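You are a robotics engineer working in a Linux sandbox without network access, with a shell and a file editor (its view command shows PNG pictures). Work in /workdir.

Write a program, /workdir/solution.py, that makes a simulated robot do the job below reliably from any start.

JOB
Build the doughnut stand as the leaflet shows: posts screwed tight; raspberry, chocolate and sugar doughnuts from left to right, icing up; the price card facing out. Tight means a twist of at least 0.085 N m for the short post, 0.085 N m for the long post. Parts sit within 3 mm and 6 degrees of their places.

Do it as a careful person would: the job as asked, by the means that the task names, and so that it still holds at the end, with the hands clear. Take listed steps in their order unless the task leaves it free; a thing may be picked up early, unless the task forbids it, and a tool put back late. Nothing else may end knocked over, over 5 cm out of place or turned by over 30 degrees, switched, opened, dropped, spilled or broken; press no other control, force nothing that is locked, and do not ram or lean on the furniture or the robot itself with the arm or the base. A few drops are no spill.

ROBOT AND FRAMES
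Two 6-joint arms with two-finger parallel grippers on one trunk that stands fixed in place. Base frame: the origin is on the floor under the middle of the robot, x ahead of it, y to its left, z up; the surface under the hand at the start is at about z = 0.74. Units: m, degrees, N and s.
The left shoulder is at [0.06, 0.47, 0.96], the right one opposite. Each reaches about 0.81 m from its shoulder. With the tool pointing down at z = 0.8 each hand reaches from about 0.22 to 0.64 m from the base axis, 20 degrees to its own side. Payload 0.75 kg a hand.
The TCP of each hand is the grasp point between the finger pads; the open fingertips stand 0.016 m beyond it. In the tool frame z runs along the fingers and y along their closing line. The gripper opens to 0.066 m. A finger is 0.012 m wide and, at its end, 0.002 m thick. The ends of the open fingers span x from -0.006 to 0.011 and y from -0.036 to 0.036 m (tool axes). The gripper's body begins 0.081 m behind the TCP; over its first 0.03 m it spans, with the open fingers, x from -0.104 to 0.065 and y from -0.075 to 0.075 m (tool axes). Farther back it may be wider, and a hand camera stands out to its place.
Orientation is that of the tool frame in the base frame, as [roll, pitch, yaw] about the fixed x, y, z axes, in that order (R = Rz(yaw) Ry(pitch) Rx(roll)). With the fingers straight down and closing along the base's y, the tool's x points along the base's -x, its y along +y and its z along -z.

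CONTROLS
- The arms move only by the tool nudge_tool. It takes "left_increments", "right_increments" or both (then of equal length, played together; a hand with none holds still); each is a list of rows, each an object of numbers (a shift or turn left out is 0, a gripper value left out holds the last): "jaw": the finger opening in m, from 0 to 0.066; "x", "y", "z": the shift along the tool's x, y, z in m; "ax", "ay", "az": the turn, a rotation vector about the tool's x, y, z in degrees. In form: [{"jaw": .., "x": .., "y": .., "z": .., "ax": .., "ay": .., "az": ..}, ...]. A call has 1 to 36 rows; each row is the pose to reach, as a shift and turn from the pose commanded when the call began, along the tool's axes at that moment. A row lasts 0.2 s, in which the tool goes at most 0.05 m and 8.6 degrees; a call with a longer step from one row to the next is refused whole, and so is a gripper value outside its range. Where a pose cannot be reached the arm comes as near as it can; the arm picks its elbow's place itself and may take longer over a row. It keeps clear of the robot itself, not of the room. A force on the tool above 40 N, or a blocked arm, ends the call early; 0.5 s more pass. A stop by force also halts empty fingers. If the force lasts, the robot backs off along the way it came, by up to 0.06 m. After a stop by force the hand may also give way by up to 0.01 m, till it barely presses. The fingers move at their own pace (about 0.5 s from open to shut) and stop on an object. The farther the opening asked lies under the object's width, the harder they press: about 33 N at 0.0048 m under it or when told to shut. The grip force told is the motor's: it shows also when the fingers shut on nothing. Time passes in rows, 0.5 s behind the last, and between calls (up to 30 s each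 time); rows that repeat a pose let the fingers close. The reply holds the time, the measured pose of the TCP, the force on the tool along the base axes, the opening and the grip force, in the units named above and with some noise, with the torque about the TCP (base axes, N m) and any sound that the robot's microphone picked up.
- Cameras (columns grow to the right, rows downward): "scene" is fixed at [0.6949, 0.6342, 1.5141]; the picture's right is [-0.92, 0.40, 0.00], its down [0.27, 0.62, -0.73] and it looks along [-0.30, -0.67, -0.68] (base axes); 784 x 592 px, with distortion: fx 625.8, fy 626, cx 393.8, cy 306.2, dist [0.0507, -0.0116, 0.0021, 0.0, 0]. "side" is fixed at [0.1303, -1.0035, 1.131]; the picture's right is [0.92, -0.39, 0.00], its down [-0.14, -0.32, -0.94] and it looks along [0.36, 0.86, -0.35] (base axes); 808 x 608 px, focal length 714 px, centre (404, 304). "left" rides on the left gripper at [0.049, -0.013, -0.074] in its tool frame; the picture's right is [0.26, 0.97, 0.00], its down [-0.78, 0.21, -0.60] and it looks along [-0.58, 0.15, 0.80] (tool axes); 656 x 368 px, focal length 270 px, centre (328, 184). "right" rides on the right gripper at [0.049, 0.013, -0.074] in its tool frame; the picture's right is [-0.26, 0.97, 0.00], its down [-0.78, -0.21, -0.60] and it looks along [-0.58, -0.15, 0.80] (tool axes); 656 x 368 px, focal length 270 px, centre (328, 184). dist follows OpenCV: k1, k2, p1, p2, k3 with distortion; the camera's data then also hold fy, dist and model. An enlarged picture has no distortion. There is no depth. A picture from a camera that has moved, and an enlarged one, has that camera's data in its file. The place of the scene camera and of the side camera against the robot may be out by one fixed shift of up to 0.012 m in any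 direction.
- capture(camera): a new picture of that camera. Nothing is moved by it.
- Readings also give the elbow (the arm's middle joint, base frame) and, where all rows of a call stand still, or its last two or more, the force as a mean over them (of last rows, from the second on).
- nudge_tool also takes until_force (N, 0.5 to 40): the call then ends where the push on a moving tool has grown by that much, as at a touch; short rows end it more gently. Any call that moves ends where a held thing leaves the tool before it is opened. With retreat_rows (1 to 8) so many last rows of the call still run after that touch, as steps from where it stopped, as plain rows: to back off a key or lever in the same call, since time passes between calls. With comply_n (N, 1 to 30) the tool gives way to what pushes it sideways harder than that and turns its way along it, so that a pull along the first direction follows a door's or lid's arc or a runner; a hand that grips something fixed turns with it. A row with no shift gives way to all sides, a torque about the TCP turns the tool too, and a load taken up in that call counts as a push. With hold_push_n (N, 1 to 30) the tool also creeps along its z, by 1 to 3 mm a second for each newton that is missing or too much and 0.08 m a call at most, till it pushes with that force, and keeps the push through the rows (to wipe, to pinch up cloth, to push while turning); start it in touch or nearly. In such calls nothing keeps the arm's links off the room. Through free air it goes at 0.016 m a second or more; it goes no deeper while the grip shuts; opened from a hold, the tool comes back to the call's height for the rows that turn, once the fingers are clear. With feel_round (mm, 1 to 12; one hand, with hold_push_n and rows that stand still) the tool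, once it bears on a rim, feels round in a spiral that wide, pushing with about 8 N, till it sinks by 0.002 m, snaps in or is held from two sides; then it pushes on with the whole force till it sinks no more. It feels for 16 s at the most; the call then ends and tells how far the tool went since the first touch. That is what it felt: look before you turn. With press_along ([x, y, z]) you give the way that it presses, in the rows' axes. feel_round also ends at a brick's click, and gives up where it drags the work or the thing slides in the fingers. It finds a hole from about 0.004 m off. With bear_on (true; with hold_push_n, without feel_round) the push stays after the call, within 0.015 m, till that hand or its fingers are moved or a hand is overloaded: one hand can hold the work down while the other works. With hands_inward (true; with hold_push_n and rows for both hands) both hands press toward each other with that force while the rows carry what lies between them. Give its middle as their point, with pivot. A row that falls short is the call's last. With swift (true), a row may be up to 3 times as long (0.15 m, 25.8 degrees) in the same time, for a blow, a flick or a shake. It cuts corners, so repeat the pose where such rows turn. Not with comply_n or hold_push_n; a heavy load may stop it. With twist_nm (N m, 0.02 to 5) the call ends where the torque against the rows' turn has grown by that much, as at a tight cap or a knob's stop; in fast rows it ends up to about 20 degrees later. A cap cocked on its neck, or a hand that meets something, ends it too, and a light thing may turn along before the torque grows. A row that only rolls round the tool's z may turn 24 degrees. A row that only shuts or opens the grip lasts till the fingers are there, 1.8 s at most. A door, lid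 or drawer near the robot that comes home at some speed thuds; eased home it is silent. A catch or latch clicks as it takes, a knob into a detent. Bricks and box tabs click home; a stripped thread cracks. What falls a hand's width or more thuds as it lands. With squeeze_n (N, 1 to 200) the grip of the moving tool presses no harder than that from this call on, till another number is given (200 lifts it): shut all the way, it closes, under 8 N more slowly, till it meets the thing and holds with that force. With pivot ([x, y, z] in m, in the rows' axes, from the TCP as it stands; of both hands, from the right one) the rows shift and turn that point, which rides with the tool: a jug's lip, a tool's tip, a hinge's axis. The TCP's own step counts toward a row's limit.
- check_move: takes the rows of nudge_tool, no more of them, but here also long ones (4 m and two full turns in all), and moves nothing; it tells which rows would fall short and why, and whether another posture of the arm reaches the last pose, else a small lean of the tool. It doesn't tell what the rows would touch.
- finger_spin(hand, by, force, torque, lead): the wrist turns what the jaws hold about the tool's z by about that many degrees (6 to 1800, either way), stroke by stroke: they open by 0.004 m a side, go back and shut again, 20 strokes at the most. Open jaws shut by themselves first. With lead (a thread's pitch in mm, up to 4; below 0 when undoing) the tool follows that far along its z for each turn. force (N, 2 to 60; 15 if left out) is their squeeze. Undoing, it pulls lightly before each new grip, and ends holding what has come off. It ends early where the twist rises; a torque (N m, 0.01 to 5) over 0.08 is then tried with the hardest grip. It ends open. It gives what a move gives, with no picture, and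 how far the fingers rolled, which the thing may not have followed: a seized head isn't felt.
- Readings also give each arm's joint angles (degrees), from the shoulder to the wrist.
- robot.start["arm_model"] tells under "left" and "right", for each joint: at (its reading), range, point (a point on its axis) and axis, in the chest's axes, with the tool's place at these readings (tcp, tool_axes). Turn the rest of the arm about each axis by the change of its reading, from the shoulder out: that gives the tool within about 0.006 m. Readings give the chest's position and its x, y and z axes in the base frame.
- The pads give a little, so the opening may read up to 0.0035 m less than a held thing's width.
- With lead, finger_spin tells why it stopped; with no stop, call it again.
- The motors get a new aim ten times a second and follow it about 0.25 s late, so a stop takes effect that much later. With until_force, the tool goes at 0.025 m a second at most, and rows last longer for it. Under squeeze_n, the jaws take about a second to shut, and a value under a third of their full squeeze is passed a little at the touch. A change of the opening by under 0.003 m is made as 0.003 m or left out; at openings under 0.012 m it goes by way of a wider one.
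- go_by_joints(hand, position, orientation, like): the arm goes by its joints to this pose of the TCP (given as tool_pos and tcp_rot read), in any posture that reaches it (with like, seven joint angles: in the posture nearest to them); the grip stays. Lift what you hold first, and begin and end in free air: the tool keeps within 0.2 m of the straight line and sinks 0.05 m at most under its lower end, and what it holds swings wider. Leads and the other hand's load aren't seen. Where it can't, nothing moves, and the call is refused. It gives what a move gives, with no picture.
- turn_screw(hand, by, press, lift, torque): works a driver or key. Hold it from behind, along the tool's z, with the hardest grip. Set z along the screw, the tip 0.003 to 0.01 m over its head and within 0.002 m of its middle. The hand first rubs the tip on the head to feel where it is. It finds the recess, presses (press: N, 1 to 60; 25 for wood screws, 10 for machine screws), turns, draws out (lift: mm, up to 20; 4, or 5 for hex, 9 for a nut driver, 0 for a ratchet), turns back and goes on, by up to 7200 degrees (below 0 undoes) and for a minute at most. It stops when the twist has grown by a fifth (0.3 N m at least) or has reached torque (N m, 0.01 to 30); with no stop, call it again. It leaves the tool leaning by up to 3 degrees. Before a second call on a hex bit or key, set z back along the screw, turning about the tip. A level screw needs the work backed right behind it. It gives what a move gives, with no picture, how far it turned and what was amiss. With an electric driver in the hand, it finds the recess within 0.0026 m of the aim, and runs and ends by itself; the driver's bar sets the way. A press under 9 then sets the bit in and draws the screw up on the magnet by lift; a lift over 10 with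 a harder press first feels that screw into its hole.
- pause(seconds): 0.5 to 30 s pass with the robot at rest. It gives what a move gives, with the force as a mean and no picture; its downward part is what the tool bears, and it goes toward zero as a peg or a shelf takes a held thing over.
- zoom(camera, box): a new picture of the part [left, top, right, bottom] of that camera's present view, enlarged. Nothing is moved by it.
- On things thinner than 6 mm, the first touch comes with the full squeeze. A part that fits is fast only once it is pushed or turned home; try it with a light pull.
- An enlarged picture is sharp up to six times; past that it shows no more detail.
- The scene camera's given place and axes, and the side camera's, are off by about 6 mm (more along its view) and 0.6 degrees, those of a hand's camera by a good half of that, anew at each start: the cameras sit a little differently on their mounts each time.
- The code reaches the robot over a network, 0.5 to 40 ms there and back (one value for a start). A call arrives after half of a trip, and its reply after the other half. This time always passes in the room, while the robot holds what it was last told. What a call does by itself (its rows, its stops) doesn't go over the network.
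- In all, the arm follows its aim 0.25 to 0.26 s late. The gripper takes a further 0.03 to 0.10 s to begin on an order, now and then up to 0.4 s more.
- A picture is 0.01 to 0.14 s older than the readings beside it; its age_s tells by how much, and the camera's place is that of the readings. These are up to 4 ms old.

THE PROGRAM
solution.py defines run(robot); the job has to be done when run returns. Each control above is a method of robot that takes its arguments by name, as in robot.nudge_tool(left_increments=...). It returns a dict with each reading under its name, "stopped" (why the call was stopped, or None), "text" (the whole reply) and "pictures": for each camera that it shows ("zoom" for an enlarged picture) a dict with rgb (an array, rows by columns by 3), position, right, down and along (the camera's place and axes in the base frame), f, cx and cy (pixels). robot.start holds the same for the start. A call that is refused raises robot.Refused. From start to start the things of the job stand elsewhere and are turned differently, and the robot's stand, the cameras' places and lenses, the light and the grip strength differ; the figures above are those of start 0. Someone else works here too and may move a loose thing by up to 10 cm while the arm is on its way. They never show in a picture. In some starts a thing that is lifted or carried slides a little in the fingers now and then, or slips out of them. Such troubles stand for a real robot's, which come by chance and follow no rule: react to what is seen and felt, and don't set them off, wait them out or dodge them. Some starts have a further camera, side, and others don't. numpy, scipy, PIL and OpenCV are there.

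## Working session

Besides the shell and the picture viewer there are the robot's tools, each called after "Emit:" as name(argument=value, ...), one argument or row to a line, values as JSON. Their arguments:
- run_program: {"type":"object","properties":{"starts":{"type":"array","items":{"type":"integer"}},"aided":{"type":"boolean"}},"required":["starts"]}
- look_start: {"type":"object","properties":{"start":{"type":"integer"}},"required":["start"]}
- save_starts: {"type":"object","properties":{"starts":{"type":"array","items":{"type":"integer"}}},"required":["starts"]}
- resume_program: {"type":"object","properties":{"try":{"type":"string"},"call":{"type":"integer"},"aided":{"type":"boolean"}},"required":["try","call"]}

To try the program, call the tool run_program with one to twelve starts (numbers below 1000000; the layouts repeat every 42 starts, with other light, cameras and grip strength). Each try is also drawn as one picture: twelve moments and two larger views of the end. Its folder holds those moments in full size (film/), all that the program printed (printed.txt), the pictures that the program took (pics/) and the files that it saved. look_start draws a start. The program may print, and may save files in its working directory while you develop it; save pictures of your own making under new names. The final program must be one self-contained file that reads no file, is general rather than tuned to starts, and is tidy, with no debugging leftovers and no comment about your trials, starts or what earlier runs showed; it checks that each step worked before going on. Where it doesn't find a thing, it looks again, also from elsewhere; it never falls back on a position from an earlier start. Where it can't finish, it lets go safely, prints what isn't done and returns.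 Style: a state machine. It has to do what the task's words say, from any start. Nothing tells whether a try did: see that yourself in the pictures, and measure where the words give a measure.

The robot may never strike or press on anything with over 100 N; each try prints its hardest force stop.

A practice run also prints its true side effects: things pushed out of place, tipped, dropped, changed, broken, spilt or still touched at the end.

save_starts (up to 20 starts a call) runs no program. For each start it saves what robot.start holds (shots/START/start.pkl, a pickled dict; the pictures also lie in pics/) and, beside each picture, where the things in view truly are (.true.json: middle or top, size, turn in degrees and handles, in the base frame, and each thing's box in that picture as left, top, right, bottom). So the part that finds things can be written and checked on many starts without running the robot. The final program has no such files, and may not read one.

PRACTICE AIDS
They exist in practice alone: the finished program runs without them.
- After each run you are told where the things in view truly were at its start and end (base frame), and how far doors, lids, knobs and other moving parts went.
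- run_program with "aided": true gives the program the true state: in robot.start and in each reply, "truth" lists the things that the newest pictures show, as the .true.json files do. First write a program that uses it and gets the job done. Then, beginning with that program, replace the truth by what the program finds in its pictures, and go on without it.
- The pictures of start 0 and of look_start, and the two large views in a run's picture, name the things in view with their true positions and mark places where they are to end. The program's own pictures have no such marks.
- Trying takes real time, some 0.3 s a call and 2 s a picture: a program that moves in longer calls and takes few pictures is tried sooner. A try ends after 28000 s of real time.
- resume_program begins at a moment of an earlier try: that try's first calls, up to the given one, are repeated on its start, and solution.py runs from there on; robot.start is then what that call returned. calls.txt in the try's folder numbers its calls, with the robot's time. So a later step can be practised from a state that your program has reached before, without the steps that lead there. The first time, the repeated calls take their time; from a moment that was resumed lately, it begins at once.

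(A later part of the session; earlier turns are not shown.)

```bash
cd /workdir/dev; python3 judge.py 049
```

```text
049_start42 OK  sb 2 | rasp 2.9 2.3 1.2 post 819 | choc 1.8 0.5 1.1 1.2 | sugar 0.2 1.9 1.4 | card 1.0 z791 yaw 0 t0 | tw [0.085, 0.085, 0.085] t 2023.0
049_start45 OK  sb 0 | rasp 1.1 1.3 0.9 post 819 | choc 0.3 1.4 1.1 0.3 | sugar 0.7 0.7 0.9 | card 0.4 z791 yaw 0 t0 | tw [0.085, 0.085, 0.085] t 1757.2
049_start46 OK  sb 2 | rasp 2.7 1.3 0.4 | choc 1.1 0.7 2.2 1.7 | sugar 2.0 1.0 1.5 post 819 | card 1.9 z791 yaw 0 t0 | tw [0.085, 0.085, 0.085] t 1853.8
049_start48 BAD sb 3 | rasp 1.5 0.9 1.2 post 819 | choc 0.7 1.3 1.3 1.0 | sugar 0.9 1.6 1.6 | card 0.4 z791 yaw 0 t0 | tw [0.085, 0.07, 0.055] t 2321.3
049_start49 OK  sb 3 | rasp 1.8 0.7 1.1 post 819 | choc 0.9 0.1 1.0 1.4 | sugar 0.7 1.9 1.1 | card 1.5 z791 yaw 0 t0 | tw [0.085, 0.085, 0.085] t 2234.7
049_start53 OK  sb 1 | rasp 0.6 1.2 1.7 | choc 0.9 1.2 1.4 0.8 | sugar 0.5 0.8 0.5 post 819 | card 0.7 z791 yaw -1 t0 | tw [0.085, 0.085, 0.085] t 1710.5
049_start56 OK  sb 1 | rasp 1.0 0.2 0.8 post 819 | choc 0.3 0.7 1.0 0.3 | sugar 3.2 2.3 0.6 | card 1.4 z791 yaw 0 t0 | tw [0.085, 0.085, 0.085] t 1893.7
049_start57 OK  sb 0 | rasp 0.3 1.2 0.3 post 819 | choc 0.7 0.7 0.7 1.6 | sugar 0.6 0.6 1.2 | card 0.7 z791 yaw 0 t0 | tw [0.085, 0.085, 0.085] t 1603.6
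```

```bash
cd /workdir; ls runs | tail -20; wc -l src/*; cat dev/judge.py
```

```text
041_start72
045_start102
045_start42
045_start50
045_start56
045_start60
045_start64
045_start70
045_start90
046_start64
047_start64
048_start64
049_start42
049_start45
049_start46
049_start48
049_start49
049_start53
049_start56
049_start57
    41 src/10_head.py
    79 src/20_geom.py
   271 src/30_arm.py
    96 src/35_room.py
   201 src/40_view.py
   188 src/45_atlas.py
   135 src/50_stand.py
    99 src/55_calib.py
   196 src/58_things.py
   173 src/60_bench.py
   375 src/65_plan.py
   585 src/70_skills.py
   235 src/80_machine.py
  2674 total
import pickle,sys,glob,re,numpy as np
for path in sorted(sum((glob.glob(f'/workdir/runs/{a}*') for a in sys.argv[1:]),[])):
    try:L=pickle.load(open(path+'/log.pkl','rb'))
    except Exception:print(path,'no log');continue
    T=open(path+'/trace.txt').read()
    truths=[e['truth'] for e in L if e['kind']=='call' and e['truth']]
    k=len(truths);calls=[e for e in L if e['kind']=='call']
    last=[e['truth'] for e in calls[-60:] if e['truth']][::-1]
    def find(name,p,tol=0.012):
        for t in last:
            c=[x for x in t if name in x['name'] and np.linalg.norm(np.array(x['centre'])-p)<tol]
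            if c:return c[0]
    base=next((x for t in last for x in t if 'base' in x['name']),None);out=[]
    if base:
        a=np.radians(base['yaw']);R=np.array([[np.cos(a),-np.sin(a)],[np.sin(a),np.cos(a)]])
        for x,fl,n in((-.085,'rasp',3),(0,'choc',4),(.085,'sugar',3)):
            p=np.array(base['centre'][:2])+R@(x,.022);d=find('disc',np.r_[p,.772]);po=find('post',np.r_[p,.819 if n==3 else .830])
            refs=[p]+[o['centre'][:2] for o in(d,po) if o];p=np.mean(refs,0)
            rs=[find(fl,np.r_[p,.787+.021*i],0.009) for i in range(n)]
            out.append(fl+' '+' '.join('--' if r is None else '%.1f%s'%(1e3*np.linalg.norm(r['centre'][:2]-p),'(t%d)'%r['tilt'] if r.get('tilt',0)>3 else '') for r in rs)+(' post %.0f'%(po['centre'][2]*1e3) if po else ''))
        p=np.array(base['centre'][:2])+R@(0,-.048);c=find('card',np.r_[p,.791])
        out.append('card '+('--' if c is None else '%.1f z%.0f yaw %.0f t%s'%(1e3*np.linalg.norm(c['centre'][:2]-p),c['centre'][2]*1e3,(c['yaw']-base['yaw']+180)%360-180,c.get('tilt'))))
    tw=[e for e in L if e['kind']=='note' and e['what']=='end']
    print(path.split('/')[-1],'OK ' if 'stand is built' in T else 'BAD','sb',T.count('PRINT Setback'),'|',' | '.join(out),'| tw',tw and tw[0]['twists'],'t',calls[-1]['reply'].get('t'))
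```

```bash
cd /workdir; cat src/70_skills.py
```

```text
# ---------------------------------------------------------------- looking, taking and putting
HOVER, CARD_HOVER = 0.035, 0.033
LEAST_SUPPORT = 0.45                    # the share of a part's outline that has to show where it is thought to be
PECKS = 0.001 * np.array([0.0, 1.4, -1.4, 0.0, 2.8, -2.8, 0.7, -0.7, 4.2, -4.2])
CARD_TRIES = 0.001 * np.array([(0.0, 1.5), (0.0, 2.5), (0.8, 2.0), (-0.8, 2.0),     # beside the slot, and beyond its end
                               (1.6, 1.5), (-1.6, 1.5), (0.4, 3.0), (-0.4, 3.0)])
TIPPING_TILT, TIPPING_HEIGHT = -55, 0.056
TIGHT, POST_SQUEEZE = 0.085, 30         # N m, N
PROOF_TWISTS = 10 * (TIGHT,) + 3 * (0.07,) + 3 * (0.055,)   # a weak grip slips before the wrist feels the whole twist


class Fitter:
    """The two arms at the bench, and the moves that the job is made of."""

    def __init__(self, robot):
        self.arms = [Arm(robot, "left"), Arm(robot, "right")]
        self.bench = Bench()
        self.stand = self.bench.stand
        self.arm = self.arms[0]     # the arm at work; the other one is parked
        self.thing = None           # the part in its hand
        self.held = None            # that part's pose in the tool frame
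        self.mishaps = []           # the last places where the hand lost, missed or tipped a part

    # ---- getting about
    def park(self, arm):
        place = np.r_[arm.shoulder[:2] + (0.20, -0.10 * arm.side), 1.05]
        goal = arm.joints_for(pose(place, tool_rotation(-20 * arm.side)))
        if np.abs(goal - arm.q).max() > 6:
            travel(arm, goal, self.bench.obstacles() + [BLANKET], 0.22)

    def use(self, arm):
        for other in self.arms:
            if other is not arm:
                self.park(other)
        self.arm = arm

    def go(self, tool):
        travel(self.arm, self.arm.joints_for(tool), self.bench.obstacles())

    def back_off(self, way, most):
        """Draws the hand back the given way, as far as the arm can."""
        for distance in np.arange(most, 0.005, -0.01):
            path = self.arm.line_path(self.arm.tool, shifted(self.arm.tool, distance * way), 0.03)
            if path is not None:
                return self.arm.follow(path, learn=False)

    def look_at(self, target, distance, cover=(), **how):
        """A list with the view of the target from this far off, or an empty one if the arm cannot get there."""
        obstacles = self.bench.obstacles() + list(cover)
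        goal = viewpoint(self.arm, np.asarray(target), distance, obstacles, **how)
        if goal is None:
            return []
        travel(self.arm, goal, obstacles)
        return [self.arm.look()]

    def look_around(self, target, distance, cover=(), tilt=10):
        """Views of the target from up to three sides."""
        self.use(nearest_arm(self.arms, target))
        return [view for turn in (-60, 0, 60) for view in self.look_at(target, distance, cover, turn=turn, least_tilt=tilt)]

    # ---- finding things
    def survey(self, shift):
        """Looks the whole table over with both hands, calibrating them the first time."""
        views = []
        for arm in self.arms:
            self.use(arm)
            if arm.jaw < 0.06:
                self.park(arm)
                arm.grip(WIDE_OPEN)
            for x, y in SURVEY_SPOTS:
                views += self.look_at((x + shift[0], -arm.side * y + shift[1], TABLE), 0.38, [BLANKET])
            if arm not in self.stand.tips:
                views += self.calibrate(views)
        atlas, bench = Atlas(views), self.bench
        if bench.holder is not None:
            self.find_base(self.stand.pose, atlas)
        bench.read(atlas)
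        if not all(bench.twists):
            for place in [bench.rack[:3, 3]] + [self.stand.place(STUDS[1])] * all(bench.built):
                views += self.look_around(place + 0.06 * UP, 0.24, [BLANKET], tilt=20)
            bench.read_posts(Atlas(views))
        if bench.unchecked is not None:
            self.read_stack(bench.unchecked)
        for thing in bench.parts():
            doubtful = thing.kind == OVERTURNED or any(flat_distance(thing.place, place) < 0.07 for place in self.mishaps)
            if thing.is_round and (doubtful or not bench.lies_flat(thing)) and not self.study(thing) and doubtful:
                bench.things.remove(thing)
        self.search(views)

    def search(self, views):
        """Seeks the parts that are missing, with a closer look at the base, the last mishaps' places and the posts."""
        bench = self.bench
        kinds = [kind for kind in ("disc", *POST_LENGTHS, OVERTURNED) if bench.missing(kind)]
        for place in [self.stand.pose[:3, 3], *self.mishaps] if kinds else ():
            views = views + self.look_around(place, 0.27, [BLANKET], tilt=0)
        for kind in kinds:
            for _ in range(bench.missing(kind)):
                if not any(self.study(thing) and bench.adopt(thing) for thing in bench.seek(kind, views)):
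                    break
        for stud in range(3) if bench.missing(OVERTURNED) and all(bench.twists) else ():
            self.read_stack(stud)

    def note_mishap(self):
        self.mishaps = self.mishaps[-1:] + [np.r_[apply(self.arm.tool, 0.02 * UP)[:2], TABLE + 0.02]]

    def study(self, thing):
        """Finds from several sides how a part lies that may lean on something; tells whether it shows clearly."""
        views = self.look_around(thing.middle, 0.2)
        found, support = thing.fit_fallen(views)
        if support < LEAST_SUPPORT:
            return False
        middle = apply(found, thing.height / 2 * UP)
        thing.pose = pose(np.r_[middle[:2], self.bench.floor_at(middle)])
        is_free = lean(found[:3, 2]) < 3.0 or thing.is_round and self.bench.lies_flat(thing)
        if not is_free or abs(middle[2] - thing.middle[2]) > 0.005:
            thing.pose = found
        if thing.is_ring:
            thing.kind = flavour_of(*top_colours(views, found))
        return True

    def calibrate(self, views):
        guess, score = spot_slab(Atlas(views)) if self.stand.pose is None else (self.stand.pose, 1.0)
        if score < 0.3:
            raise Setback("the base is not in sight")
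        obstacles, views = self.bench.obstacles(), []
        for q in calibration_poses(self.arm, guess, obstacles, 8):
            travel(self.arm, q, obstacles)
            views.append(self.arm.look())
        self.stand.calibrate_on(views, guess)
        return views

    def find_base(self, guess, atlas=None):
        """Measures the base's pose anew, from several sides if need be."""
        if atlas is not None:
            spotted, score = spot_slab(atlas)
            guess = spotted if score > 0.3 else guess
        for distance, turn in ((0.28, 0), (0.34, 70), (0.34, -70), (0.40, 0), (0.22, 35), (0.22, -35)):
            for view in self.look_at(guess[:3, 3], distance, [BLANKET], turn=turn):
                found = self.stand.locate(view, guess)
                if found is not None:
                    self.stand.pose = levelled(found, MARBLE)
                    return
        raise Setback("the base is not in sight")

    def see_base(self, view):
        """The base's pose from this view or, if that shows too little of it, from another look and back here."""
        seen, q, known = self.stand.track(view), self.arm.q, self.stand.pose
        if seen is not None:
            return seen
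        glance = plan_glance(self.arm, self.bench)
        if glance is not None:
            self.go(glance)
            seen = self.stand.track(self.arm.look())
        if seen is None:
            self.find_base(known)
            seen = self.stand.pose
            if np.max(flat_distance(apply(known, STUDS), apply(seen, STUDS))) > 0.004:
                raise Setback("the base is not where it was")
        travel(self.arm, q, self.bench.obstacles())
        return seen

    def measure(self, thing, views, rough):
        """Fits a part to the views; gives how far from its last known place it lies."""
        if thing.is_round and self.bench.lies_flat(thing):
            thing.pose = pose(np.r_[thing.place[:2], self.bench.floor_at(thing.place)])
            spread = (0.01, 0.01, 0.0001, 0.01, 0.01, 0.01)
        elif thing.is_round:
            spread = (0.01, 0.01, 0.0005, 1.0, 1.0, 0.01)
        elif thing.kind == "card":
            spread = (0.01, 0.01, 0.001, 3.0, 0.5, 6.0)
        else:
            spread = (0.006, 0.006, 0.0015, 2.0, 2.0, 0.01)
        found, support = thing.fit(views, thing.pose, spread, rough)
        if support < LEAST_SUPPORT:
            raise Setback(f"the {thing.kind} is not where it was")
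        moved, thing.pose = flat_distance(found[:3, 3], thing.place), found
        return moved

    def measure_held(self, view):
        """Looks how the part lies in the fingers; gives by how much (degrees) it has swung there."""
        if self.thing.kind == "card":
            return 0.0
        found, support = self.thing.fit_held(view, self.held)
        if support < 0.5:
            return 0.0
        swing = lean(found[:3, 2] @ self.held[:3, :3])
        self.hold(self.thing, found)
        return swing

    # ---- taking and letting go
    def hold(self, thing, held):
        self.thing, self.held = thing, held
        self.arm.load = None if thing is None else apply(held, thing.hull_points())

    def is_gripping(self, thing):
        return thing.grip_range[0] < self.arm.opening < thing.grip_range[1]

    def pick(self, arm, thing, rotation):
        """Takes a part and lifts it; False if it lay elsewhere than thought, so that the grip needs a new plan."""
        self.use(arm)
        arm.jaw, views, known = thing.open_jaw, [], thing.pose
        if not thing.is_round:
            facing = heading(thing.pose[:3, 1]) if thing.kind == "card" else arm.bearing(thing.place)
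            for aside in (0, 50) if thing.kind == "card" else (50,):
                views += self.look_at(apply(thing.pose, 0.7 * thing.height * UP), 0.17, least_tilt=10,
                                      turn=wrap(arm.bearing(thing.place) - facing + aside))
        self.go(thing.grip_pose(rotation) @ pose((0.0, 0.0, -APPROACH)))
        views.append(arm.look())
        if self.measure(thing, views, rough=True) > 0.008:
            return False
        if thing.kind == "card":
            rotation = rot_z(heading(thing.pose[:3, 0]) - heading(known[:3, 0])) @ rotation
        arm.line(thing.grip_pose(rotation) @ pose((0.0, 0.0, -0.028)))
        self.measure(thing, views[:-1] + [arm.look()], rough=False)
        grip = thing.grip_pose(rotation)
        arm.line(grip @ pose((0.0, 0.0, -0.008)), 0.03)
        arm.line(grip, 0.01)
        arm.settle(grip, level=0.001, tries=3)
        arm.grip(0.0, thing.squeeze, rows=9 if thing.is_ring else 5)
        if not self.is_gripping(thing):
            raise Setback(f"the fingers missed the {thing.kind}")
        self.hold(thing, thing.in_grip(arm.tool))
        self.bench.things.remove(thing)
        arm.line(shifted(arm.tool, (0.025 if thing.is_round else 0.038) * UP), 0.03)
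        self.check_hold()
        self.measure_held(arm.look())
        return True

    def check_hold(self):
        if not self.is_gripping(self.thing):
            raise Setback(f"the {self.thing.kind} slipped out of the fingers")

    def let_go(self):
        """Opens the fingers and draws the hand back."""
        self.arm.grip(self.thing.release_jaw, self.thing.squeeze, rows=4)
        self.hold(None, None)
        self.arm.line(self.arm.tool @ pose((0.0, 0.0, -0.035)))

    def lower(self, entry, depth, point=None, give=0.0033):
        """Lowers the hand from above the entry pose till it is depth under it or held up; gives how far under it got."""
        arm, point = self.arm, self.held[:3, 3] if point is None else point
        arm.line(shifted(entry, 0.008 * UP), 0.03)
        arm.line(shifted(entry, 0.002 * UP), 0.01)
        arm.settle(shifted(entry, 0.002 * UP), point, level=0.0005)
        return self.press(entry, 0.0005, depth, point, 0.0015, give)

    def press(self, entry, start, depth, point, step, give=0.0033):
        for aim in np.r_[np.arange(start, depth, step), depth]:
            self.arm.line(shifted(entry, -aim * UP), 0.012, learn=False)
            sunk = apply(entry, point)[2] - apply(self.arm.tool, point)[2]
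            if aim - sunk > give:
                break
        self.check_hold()
        return sunk

    def play(self, tool, point):
        """How far a point of the held part follows when the hand is moved to and fro along its closing line."""
        places = []
        for side in (1, -1, 0):
            self.arm.line(tool @ pose((0.0, 0.003 * side, 0.0)), 0.012, learn=False)
            places.append(apply(self.arm.tool, point))
        return abs((places[0] - places[1]) @ tool[:3, 1])

    # ---- moving things on the table
    def set_down(self, spot):
        tool = plan_put(self.arm, self.bench, self.thing, self.held, spot, HOVER, on_stand=False, caution=0.3)[1]
        if tool is None:
            raise Setback(f"there is no room to set the {self.thing.kind} down")
        self.go(shifted(tool, HOVER * UP))
        self.check_hold()
        self.arm.line(shifted(tool, 0.008 * UP), 0.03)
        self.press(tool, -0.003, 0.0, self.held[:3, 3], 0.003)
        self.thing.pose = levelled(self.arm.tool @ self.held, spot[2, 3])
        self.thing.moves += 1
        self.bench.things.insert(0, self.thing)
        self.let_go()

    def put_aside(self):
        """Sets the held part down on a free spot, so that it can be taken with a better grip."""
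        spots = Spots(self.bench, self.thing, nearest_arm(self.arms, self.stand.pose[:3, 3]))
        spot = spots.best(self.arm, self.held, tries=30)[1]
        if spot is None:
            raise Setback(f"there is no spot for the {self.thing.kind}")
        self.set_down(spot)

    def tip_over(self):
        """Swings a doughnut that was taken at a slant past the upright, and lets it tip on to its other side."""
        self.held = inverse(pose(TIPPING_HEIGHT * UP, tool_rotation(0, TIPPING_TILT)))
        self.put_aside()
        self.note_mishap()

    def free_hand(self):
        """Sets down whatever the hand still holds: the card on its holder, any other part on a free spot."""
        if self.thing is not None and self.is_gripping(self.thing):
            self.back_off(UP, 0.12)
            if self.thing.kind == "card":
                self.set_down(self.bench.holder @ pose((0.0, 0.0, HOLDER_FLOOR)))
            else:
                self.put_aside()

    def ferry(self, thing, arm, rotation, spot):
        """Moves a part to a spot, having seen that the spot is bare."""
        self.use(arm)
        around = apply(spot, lathe([(radius, 0.005) for radius in (0.01, 0.02, 0.03)], 12))
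        for view in self.look_at(spot[:3, 3], 0.25):
            bare = view.sample(view.ground, view.project(around[None])).mean()
            if bare < 0.6 and flat_distance(spot[:3, 3], thing.place) > 0.08:
                raise Setback("a spot that seemed free is taken")
        if self.pick(arm, thing, rotation):
            self.set_down(spot)

    def drag(self, arm, grip, shift):
        """Pulls the base along the table by one of its studs."""
        self.use(arm)
        arm.jaw, before = 0.03, self.stand.pose
        self.go(shifted(grip, 0.05 * UP))
        grip = self.see_base(arm.look()) @ inverse(before) @ grip
        arm.line(shifted(grip, 0.008 * UP), 0.03)
        arm.line(grip, 0.01)
        arm.settle(grip, tries=3)
        arm.grip(0.0, rows=5)
        arm.haul(shift)
        arm.grip(0.0, rows=2)
        made = arm.tool[:3, 3] - grip[:3, 3]
        arm.grip(0.03)
        arm.line(shifted(arm.tool, 0.04 * UP))
        stud = min(STUDS, key=lambda stud: flat_distance(apply(before, stud), grip[:3, 3]))
        centres, turns = dragged(planar(before[:3, 3]), planar(before[:3, 0]), planar(stud), planar(made) / DRAG_STEP / 20)
        self.stand.pose = pose((centres[-1].real, centres[-1].imag, MARBLE), rot_z(np.angle(turns[-1], deg=True)))
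        self.find_base(self.stand.pose)
        if np.max(flat_distance(apply(before, STUDS), self.stand.place(STUDS))) < 0.005:
            raise Setback("the base does not follow the pull")

    # ---- fitting the parts
    def plan_seat(self, local, hover):
        return plan_put(self.arm, self.bench, self.thing, self.held, self.stand.pose @ pose(local), hover, caution=0.3)

    def hover_over(self, local, hover):
        """Brings the held part over its place on the stand and looks; gives the part's pose there, as now seen."""
        for _ in range(3):
            tool = self.plan_seat(local, hover)[1]
            if tool is None:
                raise Setback(f"there is no room to fit the {self.thing.kind}")
            seat = inverse(self.stand.pose) @ tool @ self.held
            self.go(shifted(tool, (hover + local[2] - seat[2, 3]) * UP))
            self.check_hold()
            view = self.arm.look()
            if self.measure_held(view) < 2.5:
                break
        return self.see_base(view) @ seat

    def seek_stud(self, entry, depth, caught, give):
        """Lowers the held part on to a stud, wiping to and fro if it is held up; gives how far it sank."""
        point = self.held[:3, 3]
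        sunk = self.lower(entry, depth, give=give)
        if sunk < caught:
            self.play(shifted(entry, -(sunk + 0.002) * UP), point)
            sunk = self.press(entry, sunk + 0.002, max(depth, sunk + 0.002), point, 0.0015, give)
        return sunk

    def fit_disc(self, stud):
        for peck in PECKS:
            seat = self.hover_over(STUDS[stud], STUD_HEIGHT + 0.02)
            entry = shifted(seat, STUD_HEIGHT * UP) @ inverse(self.held) @ pose((peck, 0.0, 0.0))
            if (self.seek_stud(entry, 0.0065, 0.004, 0.0033) > 0.004
                    and self.press(entry, 0.009, STUD_HEIGHT, self.held[:3, 3], 0.003) > 0.013):
                self.bench.built[stud].append("disc")
                self.let_go()
                return
            self.arm.line(shifted(entry, 0.01 * UP), 0.02, learn=False)
        raise Setback("the disc does not go on to its stud")

    def stands_over(self, seat):
        """Whether the held part shows upright and over this place."""
        self.measure_held(self.arm.look())
        part = self.arm.tool @ self.held
        return flat_distance(part[:3, 3], seat[:3, 3]) < 0.0045 and lean(part[:3, 2]) < 6.0

    def stand_post(self, stud):
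        """Sets a post on its stud, where the thread begins."""
        for peck in PECKS:
            seat = self.hover_over(STUDS[stud] + THREAD_START * UP, 0.024)
            entry = shifted(seat, (STUD_HEIGHT - THREAD_START) * UP) @ inverse(self.held)
            entry = shifted(entry, peck * np.cross(entry[:3, 1], UP))
            sunk = self.seek_stud(entry, 0.008, 0.003, 0.0026)
            if (0.0005 < sunk < 0.006 and self.play(shifted(entry, (0.0012 - sunk) * UP), self.held[:3, 3]) < 0.0018
                    and self.stands_over(seat)):
                self.arm.line(shifted(entry, -(sunk + 0.001) * UP), 0.012, learn=False)
                self.bench.built[stud].append(self.thing.kind)
                self.let_go()
                return
            self.arm.line(shifted(entry, 0.01 * UP), 0.02, learn=False)
        raise Setback("the post does not go on to its stud")

    def take_post(self, place):
        """Opens the fingers, turns the wrist all the way back, and grips the post afresh; gives where it holds it."""
        arm = self.arm
        arm.grip(0.03, rows=4)
        arm.settle(pose(place, tool_rotation(heading(-arm.tool[:3, 0]))), level=0.002, height=0.003, tries=2)
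        arm.roll(-150 - arm.side * arm.q[5])
        arm.settle(pose(place, tool_rotation(heading(-arm.tool[:3, 0]))), level=0.001, height=0.0015, tries=3)
        arm.grip(0.0, POST_SQUEEZE, rows=5)
        if not 0.011 < arm.opening < 0.016:
            raise Setback("the fingers missed the post on its stud")
        return np.r_[place[:2], arm.tool[2, 3]]

    def bear_on_post(self, gripped, depth):
        """Presses the post lightly on to its thread, which otherwise may not bite."""
        self.arm.line(pose(gripped - depth * UP, tool_rotation(heading(-self.arm.tool[:3, 0]))), 0.012, learn=False)

    def reach_for_post(self, stud):
        """Brings the open fingers round the top of a post that stands on its stud; gives the tool's place."""
        post = Thing(POSTS[stud], self.stand.pose @ pose(STUDS[stud] + THREAD_START * UP))
        self.use(nearest_arm(self.arms, post.place))
        arm, obstacles = self.arm, self.bench.obstacles()
        arm.jaw = post.open_jaw
        grips = [post.grip_pose(tool_rotation(arm.bearing(post.place) + turn)) for turn in range(-140, 141, 20)]
        above = cheapest((awkwardness(arm, [tool], arm.jaw, obstacles) + 6 * unseen_marble(arm, tool, self.stand), tool)
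                         for tool in (shifted(grip, 0.03 * UP) for grip in grips))[1]
        if above is None:
            raise Setback("no hand can stand upright over the post")
        self.go(above)
        view = arm.look()
        post.pose = self.see_base(view) @ pose(STUDS[stud] + THREAD_START * UP)
        place = post.grip_pose(above[:3, :3])[:3, 3] - 0.005 * UP
        self.measure(post, [view], rough=True)
        arm.line(pose(place, above[:3, :3]), 0.03)
        return place

    def tighten(self, stud):
        """Runs a post down its thread, twists it till the fingers slip, and measures the twist that it withstands."""
        place, bench = self.reach_for_post(stud), self.bench
        arm = self.arm
        while bench.turns[stud] < THREAD_TURNS:
            gripped = self.take_post(place - bench.turns[stud] * THREAD_PITCH * UP)
            self.bear_on_post(gripped, 0.0015)
            for _ in range(4):
                arm.roll(75)
                if arm.tool[2, 3] < gripped[2] + 0.0008:
                    bench.turns[stud] += 75 / 360
                else:
                    self.bear_on_post(gripped, 0.003)
                if bench.turns[stud] > THREAD_TURNS or flat_distance(arm.tool[:3, 3], place) > 0.004:
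                    break
        place = place - THREAD_TURNS * THREAD_PITCH * UP
        for twist in PROOF_TWISTS:
            self.take_post(place)
            if not arm.roll(50, pace=5, twist_nm=twist):
                bench.twists[stud] = twist
                break
        for _ in range(3):
            self.take_post(place)
            arm.roll(35, pace=2.5)
        arm.grip(0.036, rows=4)
        arm.line(pose(place + 0.04 * UP, arm.tool[:3, :3]))
        if not bench.twists[stud]:
            raise Setback("the post does not come tight")

    def ring_seat(self, stud):
        """Where on the stand the next doughnut is to lie, and how far over that it clears the post."""
        height = self.bench.stack_top(stud) - MARBLE
        return STUDS[stud] + height * UP, DISC_HEIGHT + POST_LENGTHS[POSTS[stud]] - height

    def lay_ring(self, stud, place):
        """Lets the held doughnut go a little over this place, centred as well as the arm can."""
        rotation = self.arm.tool[:3, :3]
        tool = pose(place + 0.003 * UP - rotation @ self.held[:3, 3], rotation)
        self.arm.line(tool, 0.012)
        self.arm.settle(tool, self.held[:3, 3], level=0.0006, height=0.002, tries=6)
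        self.check_hold()
        self.bench.built[stud].append(self.thing.kind)
        self.let_go()

    def thread_ring(self, stud):
        local, over = self.ring_seat(stud)
        seat = self.hover_over(local, over + 0.015)
        tool = pose(seat[:3, 3] - self.arm.tool[:3, :3] @ self.held[:3, 3], self.arm.tool[:3, :3])
        entry = shifted(tool, (MARBLE + local[2] + over + 0.004 - seat[2, 3]) * UP)
        self.arm.line(entry, 0.02)
        self.arm.settle(entry, self.held[:3, 3], level=0.001, height=0.002, tries=3)
        self.arm.line(shifted(tool, 0.009 * UP), 0.035)
        self.lay_ring(stud, seat[:3, 3])

    def read_stack(self, stud):
        """Counts the doughnuts on a post from straight above; gives the top one, with its pose on the stand.

        Where a view is unclear or shows something else than expected, it takes further ones.
        """
        built, readings = self.bench.built[stud], []
        eye, known = self.stand.place(STUDS[stud] + (DISC_HEIGHT + POST_LENGTHS[POSTS[stud]] + 0.105) * UP), len(built) - 2
        expected = known, FLAVOURS[stud] if known else None
        for arm, tool in plan_overhead(self.arms, self.bench, eye, self.arm):
            self.use(arm)
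            arm.jaw = WIDE_OPEN
            self.go(tool)
            view = arm.look()
            base = self.see_base(view)
            foot = base @ pose(STUDS[stud] + DISC_HEIGHT * UP)
            support, count, ring = top_ring(view, foot, range(max(1, known - 1), known + 2))
            if ring is not None:
                ring.pose = levelled(inverse(base) @ ring.pose, DISC_HEIGHT + RING_HEIGHT * (count - 1))
            readings.append((support, (count, ring and ring.kind), ring))
            clear = [seen for support, seen, _ in readings if support > 0.75]
            if expected in clear or len(clear) > len(set(clear)):
                break
        support, seen, ring = max(readings, key=lambda reading: reading[0] + 0.2 * (reading[1] == expected),
                                  default=(0.0, None, None))
        if support < LEAST_SUPPORT:
            raise Setback("the doughnut on the post does not show clearly")
        built[2:] = [FLAVOURS[stud]] * seen[0]
        if seen != expected:
            self.bench.unchecked = stud
        return ring

    def retake_ring(self, stud, ring):
        """Grips the top doughnut of a stack, given its pose on the stand; gives the base's pose as seen from there."""
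        built, local = self.bench.built[stud], ring.pose
        ring.pose = self.stand.pose @ local
        built.pop()
        plan = plan_regrip(self.arms, self.bench, ring, self.arm)
        built.append(ring.kind)
        if plan is None:
            return None
        arm, grip = plan
        self.use(arm)
        arm.jaw = WIDE_OPEN
        self.go(grip @ pose((0.0, 0.0, -0.04)))
        base = self.see_base(arm.look())
        grip, ring.pose = shifted(grip, apply(base, local[:3, 3]) - ring.place), base @ local
        arm.line(grip @ pose((0.0, 0.0, -0.008)), 0.03)
        arm.line(grip, 0.01)
        arm.settle(grip, level=0.001, height=0.0015, tries=4)
        arm.grip(0.0, ring.squeeze, rows=9)
        if not self.is_gripping(ring):
            raise Setback("the fingers missed the doughnut on its post")
        built.pop()
        self.hold(ring, ring.in_grip(arm.tool))
        return base

    def see_card(self):
        """The card as it shows at its slot, or None."""
        card = Thing("card", self.stand.pose @ pose(SLOT))
        self.arm.jaw = WIDE_OPEN
        found, support = card.fit(self.look_around(card.middle, 0.2), card.pose, (0.002, 0.001, 0.005, 8.0, 4.0, 1.0))
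        return Thing("card", found) if support > LEAST_SUPPORT else None

    def square_card(self):
        """Presses the card's lower edge on to the marble, which sets it square in the fingers, and sees how it then lies."""
        arm, places = self.arm, [SLOT + (x, 0.003, 0.0) for x in STUDS[::2, 0]]
        place = cheapest((self.plan_seat(place, 0.02)[0], place) for place in places)[1]
        if place is None:
            raise Setback("there is no room to set the card square")
        seat = self.hover_over(place, 0.02)
        self.press(seat @ inverse(self.held), -0.008, 0.008, PAD, 0.003, give=0.0045)
        self.thing.pose = levelled(arm.tool @ self.held, seat[2, 3])
        held = self.thing.in_grip(arm.tool)
        arm.line(shifted(arm.tool, 0.018 * UP), 0.02, learn=False)
        self.hold(self.thing, held @ pose((card_slide(arm.look(), held), 0.0, 0.0)))

    def insert_card(self):
        """Puts one corner into the slot first, slides it to the slot's end, and then lets the card down level."""
        arm = self.arm
        for aside, beyond in CARD_TRIES:
            self.square_card()
            mouth = shifted(self.hover_over(SLOT, CARD_HOVER), BRASS[2] * UP)
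            end = np.sign((arm.shoulder - mouth[:3, 3]) @ mouth[:3, 0])
            corner, middle = np.array([end * CARD[0] / 2, 0.0, 0.0]), self.held[:3, 3]

            def tool(outward, depth, slant):
                card = mouth @ pose(corner + (end * outward, aside, -depth), rot_y(end * slant)) @ pose(-corner)
                return card @ inverse(self.held)

            if self.lower(tool(-0.0025, 0.0, 7.0), 0.005, apply(self.held, corner)) > 0.0025:
                for slant in (7.0, 4.0, 2.0, 0.0):
                    arm.line(tool(beyond, 0.004, slant), 0.01, learn=False)
                sunk = self.press(tool(0.0, 0.0, 0.0), 0.005, 0.007, middle, 0.002)
                if sunk > 0.004 and self.play(tool(0.0, sunk - 0.001, 0.0), middle) < 0.004:
                    if self.press(tool(0.0, 0.0, 0.0), 0.008, BRASS[2] + 0.001, middle, 0.002) > BRASS[2] - 0.0025:
                        self.bench.card_in_slot = True
                        self.let_go()
                        return
            arm.line(shifted(arm.tool, 0.02 * UP), 0.02, learn=False)
        raise Setback("the card does not go into its slot")
```

```bash
cd /workdir; cat src/80_machine.py src/10_head.py
```

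```text
# ---------------------------------------------------------------- the state machine
class State(Enum):
    SURVEY = auto()
    TIDY = auto()
    PLACE_BASE = auto()
    DISCS = auto()
    POSTS = auto()
    DOUGHNUTS = auto()
    CENTRE = auto()
    CARD = auto()
    INSPECT = auto()
    RECOVER = auto()
    DONE = auto()


MOST_STEPS, MOST_SETBACKS = 200, 10
RING_TOLERANCES = (0.0017, 0.0017, 0.0019, 0.0022, np.inf)     # for one attempt after the other
SURVEY_SHIFTS = ((0.0, 0.0), (0.04, 0.05), (-0.04, -0.05), (0.04, -0.05), (-0.04, 0.05))


class Job:
    """Each state does one step of the leaflet and gives the state that follows."""

    def __init__(self, robot):
        self.robot, self.fitter = robot, Fitter(robot)
        self.bench, self.stand = self.fitter.bench, self.fitter.stand
        self.surveys = 0
        self.due = None     # the part that was last taken in order to be fitted
        self.states = {State.SURVEY: self.survey, State.TIDY: self.tidy, State.PLACE_BASE: self.place_base,
                       State.DISCS: self.discs, State.POSTS: self.posts, State.DOUGHNUTS: self.doughnuts,
                       State.CENTRE: self.centre, State.CARD: self.card, State.INSPECT: self.inspect,
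                       State.RECOVER: self.recover}

    def work(self):
        state, setbacks = State.SURVEY, 0
        for _ in range(MOST_STEPS):
            try:
                state = self.states[state]()
            except (Setback, self.robot.Refused) as setback:
                print(f"Setback in {state.name}: {setback}")
                state, setbacks = State.RECOVER, setbacks + 1
            if state is State.DONE or setbacks > MOST_SETBACKS:
                break
        self.finish()

    def next_step(self):
        built = self.bench.built
        if self.fitter.thing is None and any(not thing.setbacks for thing in self.bench.strays()):
            return State.TIDY
        if not any(built) and out_of_reach(planar(self.stand.pose[:3, 3]), planar(self.stand.pose[:3, 0]), self.bench) > 0:
            return State.PLACE_BASE
        if not all(built):
            return State.DISCS
        if not all(self.bench.twists):
            return State.POSTS
        if self.bench.unchecked is not None and self.fitter.thing is None:
            return State.CENTRE
        if any(self.bench.wanted(flavour) > 0 for flavour in FLAVOURS):
            return State.DOUGHNUTS
        return State.INSPECT if self.bench.card_in_slot else State.CARD

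    def fetch(self, kind, local, hover):
        """Works towards having a part in the hand that can fit it; tells whether that is now so."""
        fitter, bench = self.fitter, self.bench
        if fitter.thing is not None:
            return True
        things, target = bench.loose(kind), self.stand.pose @ pose(local)
        if not things:
            raise Setback(f"no {kind} is in sight")

        def fitting(caution):
            return cheapest((cost, (arm, thing, rotation)) for arm in fitter.arms for thing in things
                            for cost, rotation in [plan_fitting(arm, bench, thing, target, hover, caution)])

        (cost, choice), receiver, ferry = fitting(1.0), nearest_arm(fitter.arms, target[:3, 3]), None
        if choice is None:
            ferry = plan_detour(fitter.arms, bench, things, receiver)
            if ferry is None and (choice := fitting(0.3)[1]) is None:
                raise Setback(f"no {kind} can be brought to the stand")
        elif (things[0].is_round and not choice[1].moves
              and cost > best_fitting(receiver, bench, things[0], target, hover) + 4.0):
            ferry = cheapest((cost, (thing, *plan)) for thing in things if not thing.moves
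                             for cost, plan in [plan_ferry(fitter.arms, bench, thing, receiver)] if plan)[1]
        if ferry is None:
            self.due = choice[1]
            return fitter.pick(*choice)
        fitter.ferry(*ferry)
        return False

    def survey(self):
        self.surveys += 1
        self.fitter.survey(SURVEY_SHIFTS[(self.surveys - 1) % len(SURVEY_SHIFTS)])
        return self.next_step()

    def tidy(self):
        """Sets a part that has fallen back on the table, the right way up; one that no hand can take is left for later."""
        fitter, thing = self.fitter, next(thing for thing in self.bench.strays() if not thing.setbacks)
        grip = cheapest((cost, (arm, thing, rotation)) for arm in fitter.arms if thing.kind == OVERTURNED
                        for cost, rotation in [plan_pick(arm, self.bench, thing, *fitting_tilts(thing))])[1]
        if grip is not None:
            if fitter.pick(*grip):
                fitter.tip_over()
                return State.SURVEY
        elif ferry := plan_detour(fitter.arms, self.bench, [thing], nearest_arm(fitter.arms, self.stand.pose[:3, 3])):
            fitter.ferry(*ferry)
        else:
            thing.setbacks += 1
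        return self.next_step()

    def place_base(self):
        arm, grip, shift, in_the_way, lane = plan_drag(self.fitter.arms, self.bench)
        if not in_the_way:
            self.fitter.drag(arm, grip, shift)
            return self.next_step()
        thing = in_the_way[0]
        plan = plan_ferry(self.fitter.arms, self.bench, thing, nearest_arm(self.fitter.arms, lane[-1]), lane)[1]
        if plan is None:
            raise Setback(f"the {thing.kind} cannot be taken out of the base's way")
        self.fitter.ferry(thing, *plan)
        return self.next_step()

    def discs(self):
        stud = self.bench.built.index([])
        if self.fetch("disc", STUDS[stud], STUD_HEIGHT + 0.02):
            self.fitter.fit_disc(stud)
        return self.next_step()

    def posts(self):
        stud = next(stud for stud in (1, 0, 2) if not self.bench.twists[stud])
        if len(self.bench.built[stud]) > 1:
            self.fitter.tighten(stud)
        elif self.fetch(POSTS[stud], STUDS[stud] + THREAD_START * UP, 0.024):
            self.fitter.stand_post(stud)
        return self.next_step()

    def doughnuts(self):
        stud = next(stud for stud in range(3) if self.bench.wanted(FLAVOURS[stud]) > 0)
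        local, over = self.fitter.ring_seat(stud)
        if self.fetch(FLAVOURS[stud], local, over + 0.015):
            self.bench.unchecked = stud
            self.fitter.thread_ring(stud)
        return self.next_step()

    def centre(self):
        """Looks at the doughnut that went on last, and shifts it till it lies round its post's middle."""
        fitter, stud = self.fitter, self.bench.unchecked
        for tolerance in RING_TOLERANCES:
            ring = fitter.read_stack(stud)
            if ring is None or ring.kind == FLAVOURS[stud] and flat_distance(ring.place, STUDS[stud]) <= tolerance:
                break
            middle = STUDS[stud] + ring.place[2] * UP
            base = fitter.retake_ring(stud, ring)
            if ring.kind != FLAVOURS[stud]:
                raise Setback(f"a wrong doughnut has got on to the {FLAVOURS[stud]} post")
            if base is None:
                break
            fitter.lay_ring(stud, apply(base, middle))
        self.bench.unchecked = None
        return self.next_step()

    def card(self):
        if self.fetch("card", SLOT, CARD_HOVER):
            self.fitter.insert_card()
        return self.next_step()

    def inspect(self):
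        """Checks that the card sits home and that each stack is still whole and true."""
        fitter, bench = self.fitter, self.bench
        fitter.find_base(self.stand.pose)
        card = fitter.see_card()
        bench.card_in_slot = card is not None and card.place[2] < MARBLE + 0.003 and lean(card.pose[:3, 2]) < 6.0
        if card is None:
            raise Setback("the card does not show in its slot")
        if not bench.card_in_slot:
            bench.things.append(card)
            return self.next_step()
        for stud in range(3):
            ring = fitter.read_stack(stud)
            if bench.unchecked is not None:
                return State.SURVEY
            before, bench.offsets[stud] = bench.offsets[stud], flat_distance(ring.place, STUDS[stud])
            if before <= 0.0024 < bench.offsets[stud]:
                bench.unchecked = stud
                return State.CENTRE
        bench.inspected = True
        return State.DONE

    def recover(self):
        fitter, arm = self.fitter, self.fitter.arm
        arm.take_reading(self.robot.pause(seconds=1.0))
        if fitter.thing is not None and fitter.is_gripping(fitter.thing):
            fitter.back_off(UP, 0.12)
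            fitter.thing.setbacks += 1
            if fitter.thing.setbacks % 2:
                fitter.find_base(self.stand.pose)
            if fitter.thing is not self.due or fitter.thing.setbacks % 2 == 0 and fitter.thing.kind != "card":
                fitter.put_aside()
            return self.next_step()
        fitter.note_mishap()
        fitter.hold(None, None)
        arm.grip(max(arm.jaw, arm.opening + 0.012 if arm.opening < 0.05 else WIDE_OPEN))
        fitter.back_off(-arm.tool[:3, 2], 0.04)
        return State.SURVEY

    def finish(self):
        """Sets down what is still held, takes the hands away, and tells what is not done."""
        fitter = self.fitter
        for step in (fitter.free_hand, *(lambda arm=arm: fitter.park(arm) for arm in fitter.arms)):
            try:
                step()
            except (Setback, self.robot.Refused) as setback:
                print(f"Setback at the end: {setback}")
        print("\n".join(f"Not done: {fault}." for fault in self.faults()) or "The doughnut stand is built.")

    def faults(self):
        bench = self.bench
        for stud, flavour in enumerate(FLAVOURS):
            if not bench.built[stud]:
                yield f"the {flavour} place has no disc"
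            if not bench.twists[stud]:
                yield f"the {flavour} place has no tight post"
            elif bench.twists[stud] < TIGHT:
                yield f"the post of the {flavour} place was felt to hold only {bench.twists[stud]} N m"
            if bench.wanted(flavour) > 0:
                yield f"{bench.wanted(flavour)} {flavour} doughnuts are not on their post"
            if bench.offsets[stud] > 0.003:
                yield f"the top {flavour} doughnut lies off its post's middle"
        if not bench.card_in_slot:
            yield "the price card is not in its slot"
        if not bench.inspected:
            yield "the last inspection"


def run(robot):
    Job(robot).work()
"""Builds the doughnut stand of the leaflet."""
from enum import Enum, auto

import cv2
import numpy as np
from scipy import ndimage
from scipy.optimize import least_squares
from scipy.spatial.transform import Rotation

# ---------------------------------------------------------------- the parts (m)
TABLE = 0.740
TRAY = TABLE + 0.006
SLAB = np.array([0.270, 0.130, 0.025])
MARBLE = TABLE + 0.028
# Places on the stand: origin in the middle of the marble's top, -y towards the customer.
STUDS = np.array([[-0.085, 0.022, 0.0], [0.0, 0.022, 0.0], [0.085, 0.022, 0.0]])
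STUD_HEIGHT = 0.017
SLOT = np.array([0.0, -0.048, 0.0])
BRASS = np.array([0.074, 0.012, 0.011])
DISC_RADIUS, DISC_HEIGHT = 0.029, 0.009
RING_RADIUS, RING_HEIGHT = 0.029, 0.021
POST_RADIUS, FERRULE = 0.007, 0.011
POST_LENGTHS = {"short post": 0.085, "long post": 0.106}
THREAD_START = DISC_HEIGHT + 0.004      # a post's foot over the marble when its thread begins to bite
THREAD_TURNS, THREAD_PITCH = 4.0, 0.001
CARD = np.array([0.060, 0.003, 0.046])
RACK, RACK_HOLES, RACK_FLOOR = np.array([0.180, 0.060, 0.030]), (-0.06, 0.0, 0.06), 0.008
HOLDER, HOLDER_FLOOR = np.array([0.076, 0.052, 0.012]), 0.012
LEAFLET, LEAFLET_LEAN = np.array([0.43, 0.30]), 0.25
# What goes on each stud, from left to right as the customer sees it.
POSTS = ("short post", "long post", "short post")
FLAVOURS, RING_COUNTS = ("raspberry", "chocolate", "sugar"), (3, 4, 3)
OVERTURNED = "overturned doughnut"      # one that lies icing down, which hides its flavour
PART_COUNTS = {"disc": 3, "short post": 2, "long post": 1, "card": 1, **dict(zip(FLAVOURS, RING_COUNTS))}
UP = np.array([0.0, 0.0, 1.0])


class Setback(Exception):
    """A step did not work out; the state machine looks again and repeats it."""
```

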